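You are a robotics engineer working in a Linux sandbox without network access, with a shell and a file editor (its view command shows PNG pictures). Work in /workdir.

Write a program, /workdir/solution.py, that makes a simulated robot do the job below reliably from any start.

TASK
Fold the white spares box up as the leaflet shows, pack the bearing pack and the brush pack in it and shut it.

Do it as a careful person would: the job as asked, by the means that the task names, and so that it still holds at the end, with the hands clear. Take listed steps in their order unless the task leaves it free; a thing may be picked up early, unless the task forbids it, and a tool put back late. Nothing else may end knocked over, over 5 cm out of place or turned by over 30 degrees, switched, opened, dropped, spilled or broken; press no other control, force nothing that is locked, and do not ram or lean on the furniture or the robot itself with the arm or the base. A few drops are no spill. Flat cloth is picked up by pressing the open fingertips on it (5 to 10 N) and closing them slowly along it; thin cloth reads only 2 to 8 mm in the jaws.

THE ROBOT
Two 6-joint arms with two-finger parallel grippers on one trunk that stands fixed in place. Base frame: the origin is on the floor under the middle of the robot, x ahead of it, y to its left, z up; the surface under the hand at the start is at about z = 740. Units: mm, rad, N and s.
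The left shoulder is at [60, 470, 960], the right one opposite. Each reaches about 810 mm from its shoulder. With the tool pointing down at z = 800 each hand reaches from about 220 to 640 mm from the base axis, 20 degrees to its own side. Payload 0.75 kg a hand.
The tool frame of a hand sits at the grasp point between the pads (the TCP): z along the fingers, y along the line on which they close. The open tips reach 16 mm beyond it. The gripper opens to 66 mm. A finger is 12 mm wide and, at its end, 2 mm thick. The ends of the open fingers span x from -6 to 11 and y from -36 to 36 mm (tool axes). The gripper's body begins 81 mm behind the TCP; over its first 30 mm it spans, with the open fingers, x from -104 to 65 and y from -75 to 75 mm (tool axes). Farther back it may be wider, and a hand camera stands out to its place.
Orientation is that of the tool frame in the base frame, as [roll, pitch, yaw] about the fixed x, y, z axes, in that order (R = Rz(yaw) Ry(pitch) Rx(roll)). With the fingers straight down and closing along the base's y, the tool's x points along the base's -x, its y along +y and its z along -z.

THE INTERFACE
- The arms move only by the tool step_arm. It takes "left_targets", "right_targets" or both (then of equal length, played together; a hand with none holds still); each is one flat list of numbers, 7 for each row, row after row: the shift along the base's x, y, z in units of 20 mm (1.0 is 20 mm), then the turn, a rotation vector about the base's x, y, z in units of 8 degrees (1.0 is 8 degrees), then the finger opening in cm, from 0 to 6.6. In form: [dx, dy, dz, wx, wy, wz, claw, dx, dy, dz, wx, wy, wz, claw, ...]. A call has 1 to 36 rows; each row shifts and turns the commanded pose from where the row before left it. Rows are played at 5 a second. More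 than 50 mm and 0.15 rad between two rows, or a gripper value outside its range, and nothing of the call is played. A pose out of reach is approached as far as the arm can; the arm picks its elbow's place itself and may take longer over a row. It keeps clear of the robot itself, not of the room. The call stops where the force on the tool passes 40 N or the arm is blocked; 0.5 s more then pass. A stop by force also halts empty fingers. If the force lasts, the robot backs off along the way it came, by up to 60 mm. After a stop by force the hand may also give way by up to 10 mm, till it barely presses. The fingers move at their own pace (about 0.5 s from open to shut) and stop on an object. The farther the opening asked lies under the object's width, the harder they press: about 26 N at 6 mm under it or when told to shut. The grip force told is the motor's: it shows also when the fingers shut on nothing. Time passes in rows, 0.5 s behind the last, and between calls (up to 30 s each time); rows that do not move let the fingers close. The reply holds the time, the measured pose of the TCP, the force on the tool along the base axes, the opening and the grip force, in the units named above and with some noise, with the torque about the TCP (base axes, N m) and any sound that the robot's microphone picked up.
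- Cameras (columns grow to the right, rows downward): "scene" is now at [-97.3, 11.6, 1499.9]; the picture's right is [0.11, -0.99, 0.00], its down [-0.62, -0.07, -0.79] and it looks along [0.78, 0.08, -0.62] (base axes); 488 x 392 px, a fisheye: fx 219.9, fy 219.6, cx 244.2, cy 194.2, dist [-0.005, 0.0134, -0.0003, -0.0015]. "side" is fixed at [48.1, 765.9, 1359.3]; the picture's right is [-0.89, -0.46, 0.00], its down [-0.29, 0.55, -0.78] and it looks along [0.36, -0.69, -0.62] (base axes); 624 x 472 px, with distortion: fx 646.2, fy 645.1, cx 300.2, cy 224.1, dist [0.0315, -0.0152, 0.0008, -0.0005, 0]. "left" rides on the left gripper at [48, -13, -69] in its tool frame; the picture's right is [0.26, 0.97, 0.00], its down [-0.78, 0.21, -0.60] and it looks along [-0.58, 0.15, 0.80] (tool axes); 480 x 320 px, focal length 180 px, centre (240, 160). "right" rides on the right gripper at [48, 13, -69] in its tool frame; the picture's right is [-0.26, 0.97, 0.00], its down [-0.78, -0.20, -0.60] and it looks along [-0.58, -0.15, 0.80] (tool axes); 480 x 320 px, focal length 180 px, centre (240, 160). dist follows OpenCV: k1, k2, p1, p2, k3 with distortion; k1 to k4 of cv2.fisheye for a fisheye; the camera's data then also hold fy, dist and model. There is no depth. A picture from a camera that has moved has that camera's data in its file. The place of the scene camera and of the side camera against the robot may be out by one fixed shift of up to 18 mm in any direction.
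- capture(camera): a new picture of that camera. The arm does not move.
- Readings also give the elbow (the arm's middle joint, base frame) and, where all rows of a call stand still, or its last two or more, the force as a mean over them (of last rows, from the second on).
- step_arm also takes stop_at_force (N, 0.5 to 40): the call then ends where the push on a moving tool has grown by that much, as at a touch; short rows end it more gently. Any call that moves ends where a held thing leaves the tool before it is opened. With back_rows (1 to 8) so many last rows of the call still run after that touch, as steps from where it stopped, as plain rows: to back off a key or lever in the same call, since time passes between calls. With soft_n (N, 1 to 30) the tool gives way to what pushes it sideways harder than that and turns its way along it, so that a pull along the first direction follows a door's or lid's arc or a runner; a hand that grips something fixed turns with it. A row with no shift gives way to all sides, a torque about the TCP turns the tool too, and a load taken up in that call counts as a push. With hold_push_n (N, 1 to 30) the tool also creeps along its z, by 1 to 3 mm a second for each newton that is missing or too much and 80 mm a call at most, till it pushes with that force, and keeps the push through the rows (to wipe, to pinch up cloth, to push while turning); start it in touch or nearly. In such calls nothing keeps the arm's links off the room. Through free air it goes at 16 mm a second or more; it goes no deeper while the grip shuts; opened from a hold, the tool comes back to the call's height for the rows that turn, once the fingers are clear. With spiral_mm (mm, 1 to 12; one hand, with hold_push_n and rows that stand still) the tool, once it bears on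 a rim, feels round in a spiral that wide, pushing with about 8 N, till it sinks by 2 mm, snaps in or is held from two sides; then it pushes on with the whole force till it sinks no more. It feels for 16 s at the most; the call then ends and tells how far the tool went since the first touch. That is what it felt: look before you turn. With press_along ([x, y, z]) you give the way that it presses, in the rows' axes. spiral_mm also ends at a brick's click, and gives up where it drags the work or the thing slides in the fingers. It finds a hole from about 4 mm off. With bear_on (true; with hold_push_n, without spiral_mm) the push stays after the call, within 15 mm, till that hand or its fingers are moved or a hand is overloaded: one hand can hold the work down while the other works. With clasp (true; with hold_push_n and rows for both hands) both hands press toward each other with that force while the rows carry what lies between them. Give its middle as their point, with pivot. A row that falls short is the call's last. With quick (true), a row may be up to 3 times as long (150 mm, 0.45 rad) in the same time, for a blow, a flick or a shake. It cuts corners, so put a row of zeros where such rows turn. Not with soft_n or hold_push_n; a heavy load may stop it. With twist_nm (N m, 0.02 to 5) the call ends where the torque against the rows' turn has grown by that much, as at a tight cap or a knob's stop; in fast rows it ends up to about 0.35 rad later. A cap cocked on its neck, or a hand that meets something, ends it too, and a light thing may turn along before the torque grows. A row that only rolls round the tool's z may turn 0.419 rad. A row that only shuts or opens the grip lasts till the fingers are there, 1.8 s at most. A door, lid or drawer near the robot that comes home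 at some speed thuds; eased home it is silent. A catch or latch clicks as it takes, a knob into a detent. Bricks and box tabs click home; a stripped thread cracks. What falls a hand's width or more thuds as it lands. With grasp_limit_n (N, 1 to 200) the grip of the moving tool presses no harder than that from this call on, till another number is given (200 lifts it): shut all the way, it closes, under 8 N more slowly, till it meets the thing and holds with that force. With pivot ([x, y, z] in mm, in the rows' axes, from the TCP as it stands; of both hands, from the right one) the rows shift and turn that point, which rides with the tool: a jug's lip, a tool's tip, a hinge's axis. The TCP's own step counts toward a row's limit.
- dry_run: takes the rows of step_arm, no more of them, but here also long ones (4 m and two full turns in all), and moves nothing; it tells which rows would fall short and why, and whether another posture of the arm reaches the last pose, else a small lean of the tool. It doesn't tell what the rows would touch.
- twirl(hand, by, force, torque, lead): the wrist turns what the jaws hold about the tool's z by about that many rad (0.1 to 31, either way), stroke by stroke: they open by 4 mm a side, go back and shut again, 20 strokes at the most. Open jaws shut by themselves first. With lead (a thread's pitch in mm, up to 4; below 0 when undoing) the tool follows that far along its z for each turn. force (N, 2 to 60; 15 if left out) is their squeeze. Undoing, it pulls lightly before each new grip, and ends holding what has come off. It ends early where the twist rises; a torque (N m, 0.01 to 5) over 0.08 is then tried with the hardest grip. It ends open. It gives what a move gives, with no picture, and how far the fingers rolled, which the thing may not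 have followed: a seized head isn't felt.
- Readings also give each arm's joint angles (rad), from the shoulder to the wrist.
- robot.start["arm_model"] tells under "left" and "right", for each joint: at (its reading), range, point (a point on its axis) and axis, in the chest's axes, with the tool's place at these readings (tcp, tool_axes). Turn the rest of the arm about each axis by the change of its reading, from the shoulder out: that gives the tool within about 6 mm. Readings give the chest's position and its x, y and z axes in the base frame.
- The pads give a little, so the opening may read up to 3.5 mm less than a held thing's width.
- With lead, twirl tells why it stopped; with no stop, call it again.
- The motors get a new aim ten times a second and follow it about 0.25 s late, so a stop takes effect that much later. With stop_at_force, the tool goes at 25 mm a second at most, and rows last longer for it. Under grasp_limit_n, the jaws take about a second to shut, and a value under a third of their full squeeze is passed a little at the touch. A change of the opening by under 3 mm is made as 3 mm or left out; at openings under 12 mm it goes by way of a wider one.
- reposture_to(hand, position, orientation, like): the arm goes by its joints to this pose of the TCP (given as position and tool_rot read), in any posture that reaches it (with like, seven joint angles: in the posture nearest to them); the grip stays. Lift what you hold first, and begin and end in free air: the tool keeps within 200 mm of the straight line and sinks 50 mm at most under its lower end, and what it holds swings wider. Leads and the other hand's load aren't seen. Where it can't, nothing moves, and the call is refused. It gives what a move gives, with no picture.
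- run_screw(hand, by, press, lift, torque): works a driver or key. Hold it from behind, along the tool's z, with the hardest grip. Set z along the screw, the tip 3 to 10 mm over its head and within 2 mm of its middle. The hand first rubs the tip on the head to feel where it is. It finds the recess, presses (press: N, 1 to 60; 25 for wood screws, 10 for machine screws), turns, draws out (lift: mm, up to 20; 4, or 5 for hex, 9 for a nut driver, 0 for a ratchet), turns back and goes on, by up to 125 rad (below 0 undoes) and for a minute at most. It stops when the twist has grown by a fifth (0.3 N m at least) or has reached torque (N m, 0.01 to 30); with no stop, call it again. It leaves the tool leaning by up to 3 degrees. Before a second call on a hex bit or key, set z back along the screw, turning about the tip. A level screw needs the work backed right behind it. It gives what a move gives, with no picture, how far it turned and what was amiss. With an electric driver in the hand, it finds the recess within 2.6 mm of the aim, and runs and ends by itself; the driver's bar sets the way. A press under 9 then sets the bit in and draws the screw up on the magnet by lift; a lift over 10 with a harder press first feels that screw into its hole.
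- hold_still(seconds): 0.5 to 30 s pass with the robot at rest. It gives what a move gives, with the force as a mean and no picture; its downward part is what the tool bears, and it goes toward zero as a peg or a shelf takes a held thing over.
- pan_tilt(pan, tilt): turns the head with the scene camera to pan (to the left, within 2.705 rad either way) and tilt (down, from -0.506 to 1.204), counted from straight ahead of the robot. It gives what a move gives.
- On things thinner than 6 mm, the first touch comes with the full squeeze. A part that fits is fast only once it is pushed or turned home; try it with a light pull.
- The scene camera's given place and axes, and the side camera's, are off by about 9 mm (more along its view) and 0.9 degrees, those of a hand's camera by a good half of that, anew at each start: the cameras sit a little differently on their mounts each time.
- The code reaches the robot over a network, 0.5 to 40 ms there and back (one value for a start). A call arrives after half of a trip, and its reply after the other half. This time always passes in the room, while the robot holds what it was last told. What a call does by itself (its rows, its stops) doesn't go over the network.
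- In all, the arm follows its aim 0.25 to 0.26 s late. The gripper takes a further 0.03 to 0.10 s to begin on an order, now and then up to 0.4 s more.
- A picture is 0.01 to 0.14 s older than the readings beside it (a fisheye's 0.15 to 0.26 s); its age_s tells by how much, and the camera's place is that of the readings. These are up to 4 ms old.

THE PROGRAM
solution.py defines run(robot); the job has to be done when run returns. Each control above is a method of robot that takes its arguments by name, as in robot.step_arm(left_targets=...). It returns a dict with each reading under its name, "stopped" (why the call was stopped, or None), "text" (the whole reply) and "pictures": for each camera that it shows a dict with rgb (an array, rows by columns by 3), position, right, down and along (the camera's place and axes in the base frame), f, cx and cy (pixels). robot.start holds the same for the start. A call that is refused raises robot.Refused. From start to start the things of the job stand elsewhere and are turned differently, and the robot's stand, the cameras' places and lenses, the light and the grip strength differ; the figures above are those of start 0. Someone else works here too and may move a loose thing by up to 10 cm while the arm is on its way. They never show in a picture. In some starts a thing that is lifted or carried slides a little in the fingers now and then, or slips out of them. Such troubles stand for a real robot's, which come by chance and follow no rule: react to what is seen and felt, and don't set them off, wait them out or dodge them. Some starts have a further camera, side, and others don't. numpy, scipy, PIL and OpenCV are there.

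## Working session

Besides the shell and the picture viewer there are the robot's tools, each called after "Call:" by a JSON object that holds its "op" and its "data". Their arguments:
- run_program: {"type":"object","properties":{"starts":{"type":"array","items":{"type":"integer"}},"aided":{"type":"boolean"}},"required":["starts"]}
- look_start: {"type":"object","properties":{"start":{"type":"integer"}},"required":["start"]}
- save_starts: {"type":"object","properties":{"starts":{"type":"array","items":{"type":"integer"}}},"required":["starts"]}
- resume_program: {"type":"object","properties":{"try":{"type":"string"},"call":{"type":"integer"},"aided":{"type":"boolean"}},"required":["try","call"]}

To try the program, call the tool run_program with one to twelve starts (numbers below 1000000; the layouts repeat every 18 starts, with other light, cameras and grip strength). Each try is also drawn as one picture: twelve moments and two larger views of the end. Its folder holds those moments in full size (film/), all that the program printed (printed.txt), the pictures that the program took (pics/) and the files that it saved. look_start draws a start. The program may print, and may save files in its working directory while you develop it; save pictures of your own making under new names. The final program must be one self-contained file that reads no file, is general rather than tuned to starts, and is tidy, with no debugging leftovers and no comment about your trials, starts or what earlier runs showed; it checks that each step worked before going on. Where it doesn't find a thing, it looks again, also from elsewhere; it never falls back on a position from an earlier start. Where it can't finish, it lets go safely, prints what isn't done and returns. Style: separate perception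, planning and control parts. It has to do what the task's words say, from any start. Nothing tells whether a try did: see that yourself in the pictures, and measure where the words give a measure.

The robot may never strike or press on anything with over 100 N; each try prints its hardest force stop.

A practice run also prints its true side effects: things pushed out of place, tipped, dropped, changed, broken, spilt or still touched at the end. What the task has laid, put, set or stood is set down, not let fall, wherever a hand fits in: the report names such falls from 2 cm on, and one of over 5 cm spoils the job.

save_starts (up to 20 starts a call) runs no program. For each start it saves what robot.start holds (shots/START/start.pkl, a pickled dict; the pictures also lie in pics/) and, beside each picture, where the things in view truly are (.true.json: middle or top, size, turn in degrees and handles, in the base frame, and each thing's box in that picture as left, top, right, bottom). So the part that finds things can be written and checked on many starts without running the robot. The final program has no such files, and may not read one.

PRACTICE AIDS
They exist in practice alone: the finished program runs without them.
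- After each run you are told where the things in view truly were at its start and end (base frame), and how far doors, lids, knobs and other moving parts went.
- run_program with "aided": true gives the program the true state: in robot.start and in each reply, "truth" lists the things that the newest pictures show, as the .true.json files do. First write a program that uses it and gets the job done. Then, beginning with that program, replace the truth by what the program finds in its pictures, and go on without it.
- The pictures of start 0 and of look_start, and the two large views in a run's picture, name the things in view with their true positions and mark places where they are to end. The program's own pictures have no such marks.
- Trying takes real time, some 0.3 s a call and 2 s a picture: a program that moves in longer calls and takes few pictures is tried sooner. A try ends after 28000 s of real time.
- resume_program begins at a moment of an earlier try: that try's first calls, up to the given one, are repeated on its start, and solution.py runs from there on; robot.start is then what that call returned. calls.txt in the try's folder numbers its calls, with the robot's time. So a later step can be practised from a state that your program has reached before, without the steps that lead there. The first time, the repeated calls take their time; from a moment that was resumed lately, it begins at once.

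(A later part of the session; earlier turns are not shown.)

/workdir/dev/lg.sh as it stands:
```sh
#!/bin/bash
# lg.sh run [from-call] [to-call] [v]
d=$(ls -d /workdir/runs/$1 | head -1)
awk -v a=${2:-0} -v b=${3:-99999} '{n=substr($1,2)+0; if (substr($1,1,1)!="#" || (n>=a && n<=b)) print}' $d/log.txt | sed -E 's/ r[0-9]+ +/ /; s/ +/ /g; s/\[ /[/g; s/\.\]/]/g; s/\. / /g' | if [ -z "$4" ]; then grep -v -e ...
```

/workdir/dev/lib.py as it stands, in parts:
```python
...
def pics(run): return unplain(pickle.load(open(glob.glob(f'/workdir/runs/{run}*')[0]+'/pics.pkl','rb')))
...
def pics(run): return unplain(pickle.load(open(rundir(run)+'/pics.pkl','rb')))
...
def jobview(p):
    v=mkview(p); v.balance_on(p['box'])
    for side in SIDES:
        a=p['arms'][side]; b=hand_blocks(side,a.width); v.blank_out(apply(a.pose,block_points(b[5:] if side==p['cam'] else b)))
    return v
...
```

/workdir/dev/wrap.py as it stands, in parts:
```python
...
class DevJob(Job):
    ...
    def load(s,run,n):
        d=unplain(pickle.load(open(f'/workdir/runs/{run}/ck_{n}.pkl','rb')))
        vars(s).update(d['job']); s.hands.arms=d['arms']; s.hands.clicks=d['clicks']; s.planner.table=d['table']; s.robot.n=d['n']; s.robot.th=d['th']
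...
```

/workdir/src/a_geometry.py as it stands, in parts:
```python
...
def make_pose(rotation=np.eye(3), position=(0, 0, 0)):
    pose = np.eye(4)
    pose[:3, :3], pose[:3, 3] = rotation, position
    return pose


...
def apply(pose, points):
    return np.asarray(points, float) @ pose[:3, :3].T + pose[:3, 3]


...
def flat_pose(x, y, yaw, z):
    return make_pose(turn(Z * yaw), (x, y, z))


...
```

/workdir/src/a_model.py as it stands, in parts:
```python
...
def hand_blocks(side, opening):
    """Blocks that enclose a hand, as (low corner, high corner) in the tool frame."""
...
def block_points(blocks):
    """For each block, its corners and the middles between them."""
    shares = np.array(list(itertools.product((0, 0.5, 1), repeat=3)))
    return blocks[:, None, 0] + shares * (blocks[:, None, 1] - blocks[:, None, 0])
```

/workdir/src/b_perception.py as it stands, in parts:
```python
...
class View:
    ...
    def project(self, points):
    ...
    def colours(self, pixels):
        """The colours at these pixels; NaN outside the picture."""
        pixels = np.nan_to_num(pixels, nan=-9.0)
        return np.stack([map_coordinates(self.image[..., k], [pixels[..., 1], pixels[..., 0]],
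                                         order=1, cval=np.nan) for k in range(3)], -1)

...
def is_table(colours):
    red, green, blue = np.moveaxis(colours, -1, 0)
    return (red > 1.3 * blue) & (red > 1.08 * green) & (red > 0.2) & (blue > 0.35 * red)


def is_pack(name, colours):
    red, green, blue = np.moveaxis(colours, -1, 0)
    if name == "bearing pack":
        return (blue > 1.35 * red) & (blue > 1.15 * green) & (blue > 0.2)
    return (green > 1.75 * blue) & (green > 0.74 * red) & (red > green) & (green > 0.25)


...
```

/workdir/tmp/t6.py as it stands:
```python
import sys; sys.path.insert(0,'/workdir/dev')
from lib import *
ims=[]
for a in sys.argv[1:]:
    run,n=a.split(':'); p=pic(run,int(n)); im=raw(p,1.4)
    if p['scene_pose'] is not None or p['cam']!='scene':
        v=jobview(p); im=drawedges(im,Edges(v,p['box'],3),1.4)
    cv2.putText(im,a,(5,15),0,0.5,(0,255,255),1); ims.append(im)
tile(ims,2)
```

```bash
cd /workdir && cat > tmp/t7.py <<'EOF'
import sys; sys.path.insert(0,'/workdir/dev')
from lib import *
rec=pickle.load(open('runs/048_start24/rec.pkl','rb'))
r=[x for x in rec if x[0]==10][0][3]
print(r['left_position'],r['left_tool_rot'],r['left_joint angles'],r['left_elbow'])
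T=make_pose(Rotation.from_euler('xyz',r['left_tool_rot']).as_matrix(),r['left_position'])
for b in block_points(hand_blocks('left',66))[:5]:
    p=apply(T,b); print(p.min(0),p.max(0), np.linalg.norm(p[:,:2]-[60,470],axis=1).min())
EOF
python tmp/t7.py; python tmp/t6.py 048_start35:562 048_start35:580 048_start33:670 048_start33:673; dev/lg.sh 048_start19 200 999 v | grep -v " fit " | awk '/CHECKPOINT fold_front/{p=1} p' | grep -e TOUCH -e '>> look' -e FAIL -e '!!' | sed -E 's/ (L|R|LF|RF|LB|RB|LW|RW|K|D)=[-0-9/]+//g; s/TOUCH //' | cut -c1-130 | head -62
```

```text
[225.8, 486.4, 863.1] [-2.87, 0.532, 2.707] [-0.817, -0.332, 0.0, 2.8, 0.742, 0.946, -1.855] [32.0, 439.9, 1263.0]
[130.1 449.5 892.5] [257.7 604.3 974.1] 70.67300071903765
[129.8 501.7 886. ] [188.6 553.6 938.9] 92.17247988936543
[149.4 489.3 915.1] [ 243.6  575.8 1002.9] 111.49157849905801
[198.6 466.4 959.8] [ 299.4  555.3 1045.2] 145.09233095277722
[111.5 509.7 952.4] [ 222.8  622.5 1068.5] 100.96946913655115
#311 t579 l tip[-81.3 0.7 29.9] lag[0.2 0.7 -0.1] F[-4 6 1] w1.8 | I=14 T=1 
#312 t581 l tip[-47.7 -42.9 31.1] lag[-0.4 -0.7 0.1] F[-6 7 1] w1.8 | I=14 T=1 
#313 t582 l tip[-47.2 -43.7 31.1] lag[0.2 -1.5 1.1] F[-4 6 1] w33.5 | I=14 T=1 
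#316 t587 >> look cpu0.2 (438.5,-14.2,740.4,-10.3) err [3.1 1.8 0.4 0.9] I=15/14
#321 t594 l tip[-81.9 22.8 29.5] lag[-0.4 -2.2 1.5] F[-6 3 2] w1.8 | I=14 T=1 
#322 t594 l tip[-81.7 22.8 29.1] lag[-0.2 -2.2 1.1] F[-2 2 17] w1.8 | I=14 T=1 
#328 t604 r tip[46.4 -61.2 66.4] lag[4.4 -4.9 1.9] F[-3 -8 2] w66.0 | I=16 T=1 F=80 
#330 t612 r tip[43.2 -102.8 64 ] lag[1.2 -0.5 -0.4] F[4 5 -2] w66.0 | I=16 T=1 F=44 
#334 t624 r tip[46.7 -69.4 63.2] lag[4.7 -2.3 -1.3] F[-3 -5 -0] w55.6 | I=38 T=19 F=90 
#335 t626 r tip[47.3 -65.3 47.8] lag[5.3 -2.4 1.2] F[-1 -4 5] w49.4 | I=40 T=61 F=88 
#336 t627 r tip[43.9 -75.2 17 ] lag[1.9 -6.8 -14.8] F[-4 -3 4] w37.2 | I=61 T=97 F=89 
#337 t630 r tip[42.4 -74.3 16.7] lag[0.4 -1.7 -9.4] F[-4 -5 3] w29.9 | I=63 T=97 F=89 
#338 t631 r tip[39 -76 19.1] lag[-3 1 -8.9] F[5 11 -3] w27.6 | I=63 T=96 F=89 
#339 t632 r tip[39.7 -76.2 20.6] lag[-2.3 0.8 -7.4] F[2 5 -2] w20.0 | I=76 T=88 F=89 
#340 t634 r tip[39.6 -76.4 21.1] lag[-2.4 1.8 -4.9] F[4 11 -4] w19.5 | I=78 T=86 F=89 
#340 t634 FAIL in work : the right hand doesn't hold what it should
#341 t635 r tip[41.3 -76.9 23.2] lag[-0.7 1.3 -2.8] F[4 9 -3] w35.4 | I=69 T=84 F=88 
#344 t641 l tip[-87.8 26.3 14 ] lag[-3.8 2.5 -14 ] F[3 -2 -2] w17.7 | I=42 T=54 F=50 
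#348 t649 >> look cpu12.0 (431.3,-13.6,740.4,-11.5) err [0.5 3.6 0.4 1.3] F=51/50 T=0/54 I=98/42
#353 t674 >> look cpu17.4 (431.7,-17.6,740.4,-11.8) err [0.9 -0.4 0.4 0.9] F=55/50 T=0/54 I=94/42
#361 t696 l tip[-81.5 -1 30.9] lag[-0 -1 0.9] F[-7 8 1] w1.8 | I=42 T=54 F=50 
#362 t697 l tip[-72.2 12.2 30.5] lag[-1.2 -0.3 -0.5] F[7 -7 -1] w1.8 | I=42 T=54 F=50 
#363 t698 l tip[-71.4 13.5 29 ] lag[-0.4 1 -1 ] F[6 -5 -1] w33.8 | I=42 T=54 F=50 
#366 t702 >> look cpu0.3 (444.4,-2.4,740.4,-9.9) err [2.4 1.6 0.4 1.4] F=52/50 T=0/54 I=94/42
#371 t710 l tip[-82.2 23 28.5] lag[-0.7 -2 0.5] F[-1 1 2] w1.8 | I=42 T=54 F=50 
#372 t710 l tip[-82.1 23.1 28.2] lag[-0.6 -1.9 0.2] F[-2 2 17] w1.8 | I=42 T=54 F=50 
#375 t719 r tip[42.7 -67.1 57.1] lag[0.7 -2.4 3.3] F[-5 -8 1] w49.1 | I=42 T=54 F=82 
#376 t720 r tip[42.3 -66 46.4] lag[0.3 -3.1 -0.2] F[-4 -7 3] w48.9 | I=46 T=62 F=82 
#377 t721 r tip[40.3 -77.4 19.9] lag[-1.7 -9.1 -11.8] F[-5 -6 2] w38.2 | I=67 T=89 F=89 
#378 t724 r tip[37.9 -75.6 17.3] lag[-4.1 -3 -8.8] F[1 2 3] w29.6 | I=70 T=90 F=89 
#379 t725 r tip[35.4 -77.2 20.1] lag[-6.6 -0.2 -7.9] F[5 11 -3] w27.0 | I=73 T=89 F=89 
#380 t726 r tip[36.1 -76.3 24.8] lag[-5.9 0.7 -3.2] F[6 10 -1] w19.5 | I=75 T=89 F=89 
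#381 t728 r tip[36.1 -76.4 25.1] lag[-5.9 1.8 -0.9] F[5 9 -1] w19.2 | I=75 T=88 F=89 
#381 t728 FAIL in work : the right hand doesn't hold what it should
#382 t730 r tip[36.6 -76.7 26.5] lag[-5.4 1.5 0.5] F[-1 3 -3] w35.4 | I=66 T=84 F=88 
#385 t735 l tip[-84.5 25.9 14.9] lag[-3 0.9 -13.1] F[5 -4 -1] w17.7 | I=42 T=54 F=50 
#389 t743 >> look cpu6.9 (437.4,0.7,740.4,-10.5) err [-1.4 5.5 0.4 1.2] F=53/50 T=0/54 I=97/42
#394 t762 >> look cpu17.8 (438.7,-5.9,740.4,-10.8) err [-0.1 -1.1 0.4 0.8] F=55/50 T=0/54 I=94/42
#399 t781 l tip[-81.4 24 29.8] lag[0.1 -1 1.8] F[-6 4 3] w1.8 | I=42 T=54 F=50 
#400 t782 l tip[-81 24 29.2] lag[0.5 -1 1.2] F[-6 5 18] w1.8 | I=42 T=54 F=50 
#403 t790 r tip[45 -67 55.4] lag[3 -2.2 1.8] F[-5 -6 2] w48.1 | I=42 T=56 F=79 
#404 t791 r tip[44.3 -64.9 45.9] lag[2.3 -2 -0.7] F[-3 -7 3] w51.2 | I=50 T=61 F=79 
#405 t792 r tip[41.8 -77.5 17.1] lag[-0.2 -9.1 -14.6] F[-5 -6 2] w38.7 | I=80 T=80 F=88 
#406 t794 r tip[40.2 -75.5 15.4] lag[-1.8 -2.9 -10.7] F[-5 -6 2] w30.4 | I=78 T=86 F=89 
#407 t796 r tip[37.1 -77.5 20.1] lag[-4.9 -0.5 -7.9] F[6 12 -4] w25.5 | I=80 T=85 F=89 
#408 t797 r tip[37.6 -76.3 24.1] lag[-4.4 0.7 -3.9] F[6 12 1] w19.2 | I=81 T=84 F=89 B=1 
#409 t799 r tip[37.6 -76.4 24.3] lag[-4.4 1.8 -1.7] F[3 7 0] w19.0 | I=82 T=84 F=89 B=1 
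#409 t799 FAIL in work : the right hand doesn't hold what it should
#410 t800 r tip[38.7 -77.5 24.7] lag[-3.3 0.7 -1.3] F[-0 3 -2] w35.6 | I=73 T=81 F=88 
#413 t806 l tip[-84.2 27.7 13.8] lag[-2.7 2.7 -14.2] F[3 -2 -1] w17.7 | I=45 T=54 F=50 
#420 t825 >> look cpu17.4 (432.1,-7.1,740.4,-12.6) err [-1.3 1.9 0.4 0.7] F=55/50 T=0/54 I=96/45
#426 t854 >> look cpu19.3 (433.3,-6.2,740.4,-12.6) err [-0.1 2.8 0.4 0.7] F=54/50 T=0/54 I=98/45
#434 t878 l tip[-81.6 -1.2 31.4] lag[-0.1 -1.2 1.4] F[-7 8 2] w1.8 | I=45 T=54 F=50 
#435 t879 l tip[-71.7 -1.3 31.2] lag[-1.4 -1.3 0.2] F[-8 7 2] w1.8 | I=45 T=54 F=50 
#436 t881 l tip[-71.4 -0.8 30.6] lag[-1.1 -0.9 0.6] F[-4 4 2] w34.3 | I=45 T=54 F=50 
#439 t885 >> look cpu0.2 (444.6,-6.2,740.4,-10.5) err [3.1 2.7 0.4 0.9] F=53/50 T=0/54 I=99/45
#444 t892 l tip[-82.4 23.8 27.1] lag[-0.9 -1.2 -0.9] F[-6 4 2] w1.8 | I=45 T=54 F=50 
#445 t893 l tip[-82 24.2 26.4] lag[-0.5 -0.8 -1.6] F[-5 4 16] w1.8 | I=45 T=54 F=50 
#448 t901 r tip[43.5 -66.6 52.9] lag[1.5 -1.8 0.7] F[-4 -8 0] w46.5 | I=45 T=56 F=84 
#449 t902 r tip[41.2 -64.5 42.6] lag[-0.8 -1.6 -4 ] F[0 -0 4] w49.7 | I=50 T=61 F=84 
#450 t903 r tip[39.8 -75.4 15.5] lag[-2.2 -7 -16.3] F[-4 -5 0] w36.9 | I=72 T=84 F=88 
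#451 t906 r tip[38.1 -75.2 14.5] lag[-3.9 -2.7 -11.6] F[-4 -6 3] w30.7 | I=75 T=86 F=89 
```

View /workdir/tmp/m.png

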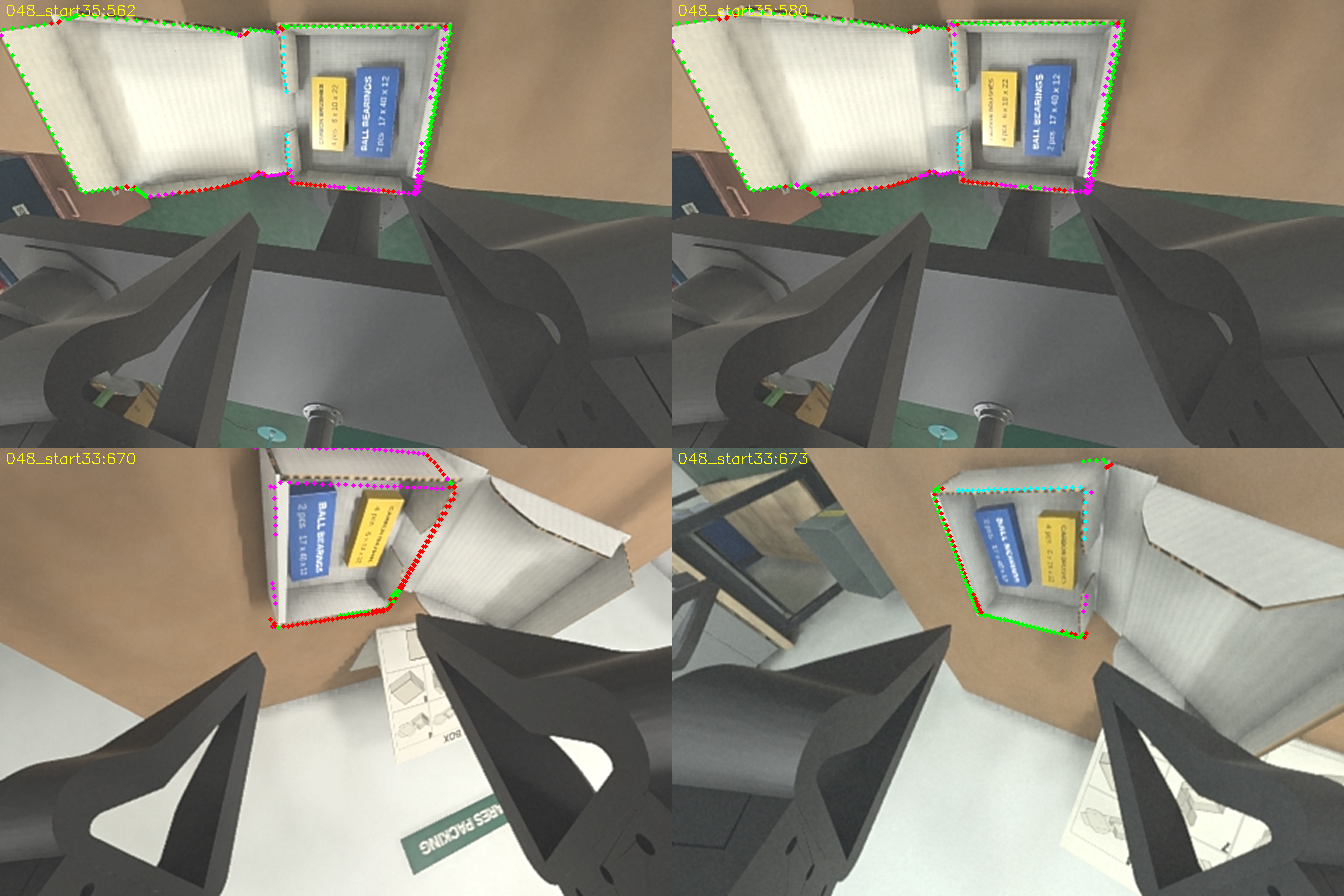

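```bash
cd /workdir && dev/lg.sh 048_start19 452 999 v | grep -v " fit " | grep -e 'TOUCH r' -e '>> look' -e FAIL -e '!!' -e 'TOUCH l tip.-5' | sed -E 's/ (L|R|LF|RF|LB|RB|LW|RW|K|D)=[-0-9/]+//g; s/TOUCH //' | cut -c1-125 | head -48; dev/lg.sh 048_start19 150 300 v | awk '/lift inner/{p=1} p&&/CHECKPOINT fold_ear/{exit} p' | grep -e 'TOUCH r' -e '>> look' | sed -E 's/ (L|R|LF|RF|LB|RB|LW|RW|K|D)=[-0-9/]+//g; s/TOUCH //' | cut -c1-125; for r in 20 21 22 23 28 31 33 35; do dev/lg.sh 048_start$r | grep -B3 'CHECKPOINT fold_ear left front' | grep -o ' I=[-0-9/]*' | tail -1; done | xargs
```

```text
#452 t907 r tip[35.1 -76.9 19.2] lag[-6.9 0.1 -8.8] F[7 10 -2] w25.2 | I=78 T=86 F=89 
#453 t908 r tip[35 -76.2 20.7] lag[-7 0.8 -7.3] F[-0 3 -0] w19.8 | I=81 T=85 F=89 
#454 t911 r tip[35.3 -76.3 21.9] lag[-6.7 1.9 -4.1] F[0 4 0] w19.8 | I=81 T=84 F=89 B=1 
#454 t911 FAIL in work : the right hand doesn't hold what it should
#455 t912 r tip[36.4 -76.6 22.3] lag[-5.6 1.6 -3.7] F[0 3 -2] w36.4 | I=72 T=81 F=88 
#462 t926 >> look cpu7.0 (438.0,-6.5,740.4,-10.8) err [-0.4 3.7 0.4 0.9] F=53/50 T=0/54 I=99/45
#467 t946 >> look cpu21.4 (439.1,-11.0,740.4,-11.1) err [0.7 -0.8 0.4 0.5] F=54/50 T=0/54 I=98/45
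#476 t976 r tip[42.9 -66.7 55.5] lag[0.9 -1.8 3.3] F[-4 -8 2] w48.4 | I=45 T=54 F=80 
#477 t977 r tip[42.3 -65.4 44.5] lag[0.3 -2.5 -2.1] F[1 -1 4] w48.4 | I=54 T=59 F=81 
#478 t978 r tip[41.3 -76.7 18.1] lag[-0.7 -8.3 -13.7] F[-6 -6 2] w38.5 | I=77 T=81 F=88 
#479 t981 r tip[39.1 -76.5 16.1] lag[-2.9 -3.9 -10 ] F[-4 -6 1] w30.4 | I=79 T=85 F=89 
#480 t982 r tip[36.7 -76.7 19.8] lag[-5.3 0.3 -8.2] F[6 12 -3] w25.5 | I=81 T=84 F=89 
#481 t983 r tip[36.5 -75.6 23 ] lag[-5.5 1.4 -5 ] F[2 6 1] w19.0 | I=82 T=84 F=89 
#482 t986 r tip[36.5 -75.9 23.6] lag[-5.5 2.3 -2.4] F[6 11 0] w18.7 | I=83 T=83 F=89 
#482 t986 FAIL in work : the right hand doesn't hold what it should
#483 t987 r tip[37.7 -76.4 24.4] lag[-4.3 1.8 -1.6] F[2 6 -3] w35.1 | I=74 T=79 F=88 
#490 t1001 >> look cpu7.1 (432.3,-11.1,740.4,-12.2) err [-1.3 2.3 0.4 0.9] F=54/50 T=0/54 I=100/46
#495 t1022 >> look cpu21.7 (434.6,-12.9,740.4,-12.5) err [1 0.5 0.4 0.6] F=55/50 T=0/54 I=97/46
#504 t1053 r tip[44.3 -66.7 55.4] lag[2.3 -1.8 2.8] F[-4 -7 1] w49.4 | I=46 T=54 F=79 
#505 t1054 r tip[42.9 -63.7 48.1] lag[0.9 -0.8 1.5] F[-2 -4 3] w49.4 | I=49 T=59 F=80 
#506 t1055 r tip[41.7 -76.9 19.4] lag[-0.3 -8.6 -12.4] F[-4 -5 2] w36.4 | I=78 T=82 F=88 
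#507 t1058 r tip[40.8 -76 17 ] lag[-1.2 -3.4 -9.1] F[-4 -5 2] w30.9 | I=79 T=86 F=89 
#508 t1058 r tip[38 -78.3 21.5] lag[-4 -1.3 -6.5] F[5 10 -4] w26.0 | I=80 T=85 F=89 
#509 t1059 r tip[39 -76.6 26.2] lag[-3 0.4 -1.8] F[3 7 0] w18.2 | I=82 T=84 F=89 
#510 t1062 r tip[39.8 -76.7 26.3] lag[-2.2 1.5 0.3] F[5 10 0] w16.1 | I=90 T=79 F=89 
#516 t1071 r tip[42.3 -79 28 ] lag[0.3 -0.8 2 ] F[2 5 -0] w15.6 | I=92 T=78 F=89 
#518 t1073 l tip[-56 -80 64.9] lag[-1.6 -4 4.5] F[-10 11 18] w0.0 | I=92 T=78 F=89 B=-1 
#519 t1075 l tip[-55.8 -80.6 64.9] lag[-1.9 -4.6 5.7] F[-8 6 27] w0.0 | I=91 T=78 F=89 B=-2 
#520 t1077 l tip[-55.4 -81.8 64.8] lag[-1.9 -5.8 6.5] F[-7 5 35] w0.0 | I=91 T=78 F=89 B=-2 
#521 t1078 r tip[46 -82.3 28.5] lag[4 -4.1 2.5] F[1 -2 -8] w14.3 | I=95 T=76 F=89 B=-1 
#522 t1080 r tip[46 -82.7 28.5] lag[4 -4.5 2.5] F[0 -4 -9] w14.8 | I=95 T=76 F=89 B=-1 
#523 t1081 r tip[46 -82.7 28.6] lag[4 -4.5 2.6] F[0 -3 -9] w14.8 | I=95 T=76 F=89 B=-1 
#526 t1086 r tip[41.8 -79.3 29.6] lag[-0.2 -1.1 3.6] F[2 2 -1] w14.3 | I=96 T=75 F=89 
#528 t1089 l tip[-54.1 -83.7 65.7] lag[0.3 -4.7 5.3] F[-10 11 16] w0.0 | I=97 T=74 F=89 B=-1 
#529 t1091 l tip[-53.3 -84.9 65.5] lag[0.6 -5.9 6.3] F[-3 1 27] w0.0 | I=97 T=75 F=89 B=-2 
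#530 t1092 l tip[-52.9 -85.8 65.3] lag[0.6 -6.8 7 ] F[3 -6 37] w0.0 | I=96 T=75 F=89 B=-2 
#531 t1094 r tip[45.5 -81.8 29.5] lag[3.5 -3.6 3.5] F[1 -3 -9] w13.5 | I=98 T=74 F=89 B=-2 
#532 t1096 r tip[45.5 -81.9 29.4] lag[3.5 -3.7 3.4] F[0 -2 -8] w13.8 | I=98 T=74 F=89 B=-2 
#533 t1096 r tip[45.5 -81.9 29.4] lag[3.5 -3.7 3.4] F[1 -1 -9] w13.8 | I=98 T=74 F=89 B=-2 
#536 t1102 r tip[41.5 -78.9 30.3] lag[-0.5 -0.7 4.3] F[-1 -2 -3] w13.5 | I=100 T=73 F=89 B=1 
#538 t1105 l tip[-55.6 -76.2 65.8] lag[-1.2 -3.2 5.3] F[-8 7 18] w0.0 | I=100 T=73 F=89 B=-2 
#539 t1106 l tip[-55.5 -77.4 65.8] lag[-1.6 -4.4 6.6] F[-7 7 24] w0.0 | I=100 T=73 F=89 B=-2 
#540 t1108 l tip[-55.1 -78.2 65.5] lag[-1.6 -5.2 7.2] F[-8 7 32] w0.0 | I=99 T=73 F=89 B=-2 
#541 t1110 r tip[44.8 -81.1 30.8] lag[2.8 -2.9 4.8] F[-1 -2 -8] w11.2 | I=105 T=70 F=90 B=-2 
#542 t1112 r tip[45.1 -81.2 30.8] lag[3.1 -3 4.8] F[0 -3 -7] w11.2 | I=106 T=70 F=90 B=-2 
#543 t1112 !! stopped in row 1 (left hand): the force on the tool passed its limit at 40 N (the readings are from after the s
#543 t1112 r tip[44.8 -80.1 31 ] lag[0 0 0] F[2 4 0] w18.2 | I=106 T=70 F=90 STOPPED
#543 t1112 FAIL in work : a move was stopped
#182 t304 >> look cpu0.2 (415.4,-46.3,740.4,1.1) err [2.6 6.3 0.4 1.3]
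#187 t309 r tip[-1.3 -170.8 1.7] lag[-1.3 -1.6 -1.2] F[0 -0 20] w66.0 | 
#188 t310 r tip[-1.3 -170.9 1.7] lag[-1.3 -1.7 -1.2] F[-1 0 23] w65.8 | 
#189 t312 r tip[-1.2 -172.9 1.3] lag[-1.2 -5.7 -1.7] F[-7 -7 26] w61.9 | 
#190 t314 r tip[-0.6 -168.7 3 ] lag[-0.6 -1.5 -2.2] F[-9 -7 19] w53.8 | I=2 
#191 t317 r tip[0.7 -157.8 21.1] lag[0.7 -1.1 -3.2] F[-6 -7 18] w48.9 | I=14 T=-1 
#193 t323 r tip[0.9 -170.9 2.4] lag[0.9 -1 -2.1] F[7 4 5] w65.5 | I=14 
#196 t326 >> look cpu0.3 (416.7,-47.6,740.4,1.3) err [2.5 2.4 0.4 1.2] I=15/14
I=24/20 I=24/21 I=22/20 I=22/20 I=21/20 I=20/18 I=20/20 I=21/20
```

```bash
cd /workdir && cat > tmp/t8.py <<'EOF'
import sys; sys.path.insert(0,'/workdir/dev')
from lib import *
Y_=[];B_=[];T_=[];W_=[]
for run in sorted(glob.glob('runs/04[78]_*')):
    ps=pics(run.split('/')[1]); rows=[]
    for p in ps:
        if p['scene_pose'] is None or not any(k in p['tag'] for k in('pack',)): continue
        v=jobview(p)
        for nm,L in(('brush pack',Y_),('bearing pack',B_)):
            t=p['truth'].get(nm)
            if not t or t['n']!=p['n']: continue
            P=flat_pose(*t['centre'][:2],np.radians(t['yaw']),t['centre'][2]+8)
            pts=apply(P,[(x,y,0) for x in np.linspace(-25,25,9) for y in np.linspace(-10,10,5)])
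            c=v.colours(v.project(pts)); c=c[np.isfinite(c).all(1)]
            if len(c)>30: L.append(np.r_[np.median(c,0),is_pack(nm,c).mean(),int(run[-2:]),p['n']])
        im=v.image[::3,::3].reshape(-1,3); im=im[is_table(im)&(im[:,1]<0.9*im[:,0])]
        if len(im)>500: T_.append(np.median(im,0))
np.set_printoptions(precision=2)
Y_,B_,T_=map(np.array,(Y_,B_,T_))
f=lambda A:np.c_[A[:,1]/A[:,0],A[:,2]/A[:,0],(A[:,1]-A[:,2])/(A[:,0]-A[:,2])]
print('yellow g/r b/r hue',np.percentile(f(Y_),[0,2,10,50,90,98,100],axis=0).T)
print('table',np.percentile(f(T_),[0,2,10,50,90,98,100],axis=0).T)
print(Y_[np.argsort(Y_[:,3])[:10]]); print(B_[np.argsort(B_[:,3])[:5]])
EOF
python tmp/t8.py
```

```text
yellow g/r b/r hue [[0.81 0.82 0.83 0.85 0.85 0.89 0.98]
 [0.23 0.28 0.32 0.33 0.37 0.54 0.83]
 [0.72 0.73 0.75 0.77 0.78 0.8  0.96]]
table [[0.76 0.8  0.81 0.81 0.82 0.83 0.85]
 [0.6  0.63 0.64 0.65 0.67 0.69 0.71]
 [0.4  0.44 0.45 0.47 0.48 0.48 0.51]]
[[  1.23   1.15   0.93   0.    30.   527.  ]
 [  1.14   1.1    0.92   0.    30.   545.  ]
 [  1.13   1.1    0.91   0.    30.   548.  ]
 [  1.21   1.18   1.01   0.    30.   509.  ]
 [  1.19   1.09   0.7    0.22  35.   562.  ]
 [  1.25   1.1    0.68   0.27  35.   598.  ]
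 [  1.24   1.1    0.69   0.29  35.   616.  ]
 [  1.27   1.12   0.69   0.31  35.   652.  ]
 [  1.23   1.11   0.69   0.31  35.   634.  ]
 [  1.25   1.11   0.68   0.33  35.   580.  ]]
[[  0.46   0.57   0.83   0.76  21.    40.  ]
 [  0.44   0.55   0.81   0.76  21.    40.  ]
 [  0.47   0.61   0.92   0.8   24.   631.  ]
 [  0.8    0.88   1.17   0.82  33.   565.  ]
 [  0.24   0.4    0.75   0.82  23.    39.  ]]
```

```bash
cd /workdir && for r in 20 21 22 23 28 31 33 35; do echo "== $r attempts: $(dev/lg.sh 048_start$r 0 999 v | awk '/CHECKPOINT fold_front/{p=1} /CHECKPOINT fold lid flap/{exit} p' | grep -c '>> look')"; dev/lg.sh 048_start$r 0 999 v | grep -v " fit " | awk '/CHECKPOINT fold_front/{p=1} /CHECKPOINT fold lid flap/{exit} p' | grep -e TOUCH -e click | sed -E 's/ (L|R|LF|RF|LB|RB|LW|RW|K|D|B|F)=[-0-9/]+//g; s/TOUCH //; s/ t[0-9]+//; s/ tip\[[^]]*\]//' | tail -9 | cut -c1-75 | sed -E 's/^#[0-9]+ //; s/lag\[[^ ]* /[/; s/F\[[^ ]* [^ ]* /F/; s/\] w/ w/' | tr '\n' ';'; echo; done
```

```text
== 20 attempts: 1
l [-4.5 4.8] F18 w0.0 | I=117 T=62 ;l [-5.7 6.1] F26 w0.0 | I=116 T=63 ;l [-5.9 6.7] F32 w0.0 | I=114 T=66 ;r [-2.3 5.9] F0 w8.5 | I=112 T=68 ;r [-2.5 5.8] F-0 w8.5 | I=110 T=70 ;!! heard: click, click;r [-0.3 5.5] F-2 w12.9 | I=95 T=85 ;l [-4.4 4 ] F30 w0.0 | I=91 T=90 ;r [-0.2 5.6] F-1 w29.6 | I=90 T=90 ;
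== 21 attempts: 1
r [3.7 -1 ] F-2 w15.6 | T=41 I=125 ;l [-1.1 -0.9] F0 w29.9 | T=46 I=124 ;r [0.5 1.2] F-1 w9.4 | T=57 I=121 ;l [-2 1.5] F17 w0.0 | T=60 I=119 ;l [-2.4 2.7] F25 w0.0 | T=61 I=118 ;!! heard: click, click;l [-3 1.7] F32 w0.0 | T=81 I=100 ;l [-3.3 1.7] F28 w0.0 | T=81 I=99 ;r [0.1 2.6] F-1 w30.2 | T=86 I=95 ;
== 22 attempts: 1
l [-3.3 3.3] F17 w0.0 | I=120 T=60 ;l [-4.7 4.3] F23 w0.0 | I=117 T=63 ;l [-4.5 4.9] F32 w0.0 | I=115 T=65 ;r [-3.5 -1.1] F-7 w8.4 | I=114 T=66 ;r [-3.6 -0.9] F-7 w8.4 | I=112 T=68 ;!! heard: click, click;r [-2.4 1.9] F-1 w12.6 | I=94 T=87 ;l [-2.4 1.4] F28 w0.0 | I=90 T=90 ;r [-1.9 3.4] F-2 w30.6 | I=90 T=90 ;
== 23 attempts: 1
l [-4.9 4.1] F16 w0.0 | T=60 I=119 ;l [-5.5 5.1] F24 w0.0 | T=61 I=118 ;l [-5.8 5.5] F29 w0.0 | T=66 I=114 ;r [-5.6 -4.1] F-7 w8.8 | T=69 I=111 ;r [-5.7 -4.1] F-7 w8.8 | T=70 I=110 ;!! heard: click, click;r [-3.6 -3.9] F-1 w12.8 | T=87 I=94 ;l [-2.4 0.5] F28 w0.0 | T=90 I=91 ;r [-3.2 -3 ] F-2 w29.5 | T=91 I=90 ;
== 28 attempts: 1
l [-1.1 1.4] F17 w0.0 | I=119 T=60 ;l [-2.6 2.3] F24 w0.0 | I=118 T=62 ;l [-2.9 2.7] F30 w0.0 | I=113 T=67 ;r [-3.3 4.8] F-5 w8.4 | I=112 T=68 ;r [-3.3 4.9] F-4 w9.1 | I=106 T=74 ;!! heard: click, click;r [-2.5 5.1] F-1 w12.9 | I=91 T=89 ;l [0.1 -0.8] F25 w0.0 | I=89 T=91 ;r [-0.6 6 ] F-1 w30.4 | I=89 T=91 ;
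== 31 attempts: 1
l [-1.9 -2 ] F14 w0.0 | I=119 T=61 ;l [-2.2 -1 ] F23 w0.0 | I=118 T=61 ;l [-2.2 -0.9] F27 w0.0 | I=112 T=68 ;r [-4.2 -3.7] F0 w8.7 | I=110 T=70 ;r [-4.3 -3.7] F-0 w8.7 | I=103 T=77 ;!! heard: click, click;r [-4 -3.3] F-2 w12.9 | I=95 T=84 ;l [13.9 -43.9] F4 w0.0 | I=95 T=84 ;r [-2.4 0.6] F-2 w29.9 | I=95 T=84 ;
== 33 attempts: 1
l [-3.3 0.6] F16 w0.0 | I=116 T=64 ;l [-4 1.7] F26 w0.0 | I=115 T=65 ;l [-5.1 2.2] F34 w0.0 | I=112 T=68 ;r [-0.5 5.9] F-1 w8.6 | I=109 T=71 ;r [-0.6 5.8] F0 w8.6 | I=106 T=74 ;!! heard: click, click;r [0.9 5.8] F-0 w12.6 | I=92 T=88 ;l [-3 -0.2] F24 w0.0 | I=90 T=90 ;r [1.1 6 ] F-2 w30.2 | I=90 T=90 ;
== 35 attempts: 1
l [-2.3 2.5] F18 w0.0 | I=120 T=60 ;l [-1.9 2.2] F25 w0.0 | I=118 T=62 ;l [-2 2.8] F30 w0.0 | I=115 T=65 ;r [-4.8 -5.1] F-1 w8.6 | I=110 T=70 ;r [-4.9 -5.1] F-1 w8.6 | I=106 T=74 ;!! heard: click, click;r [-3.7 -2.7] F-2 w12.5 | I=89 T=92 ;l [-0.9 -1.1] F24 w0.0 | I=86 T=94 ;r [-2.7 1 ] F-2 w29.5 | I=86 T=94 ;
```

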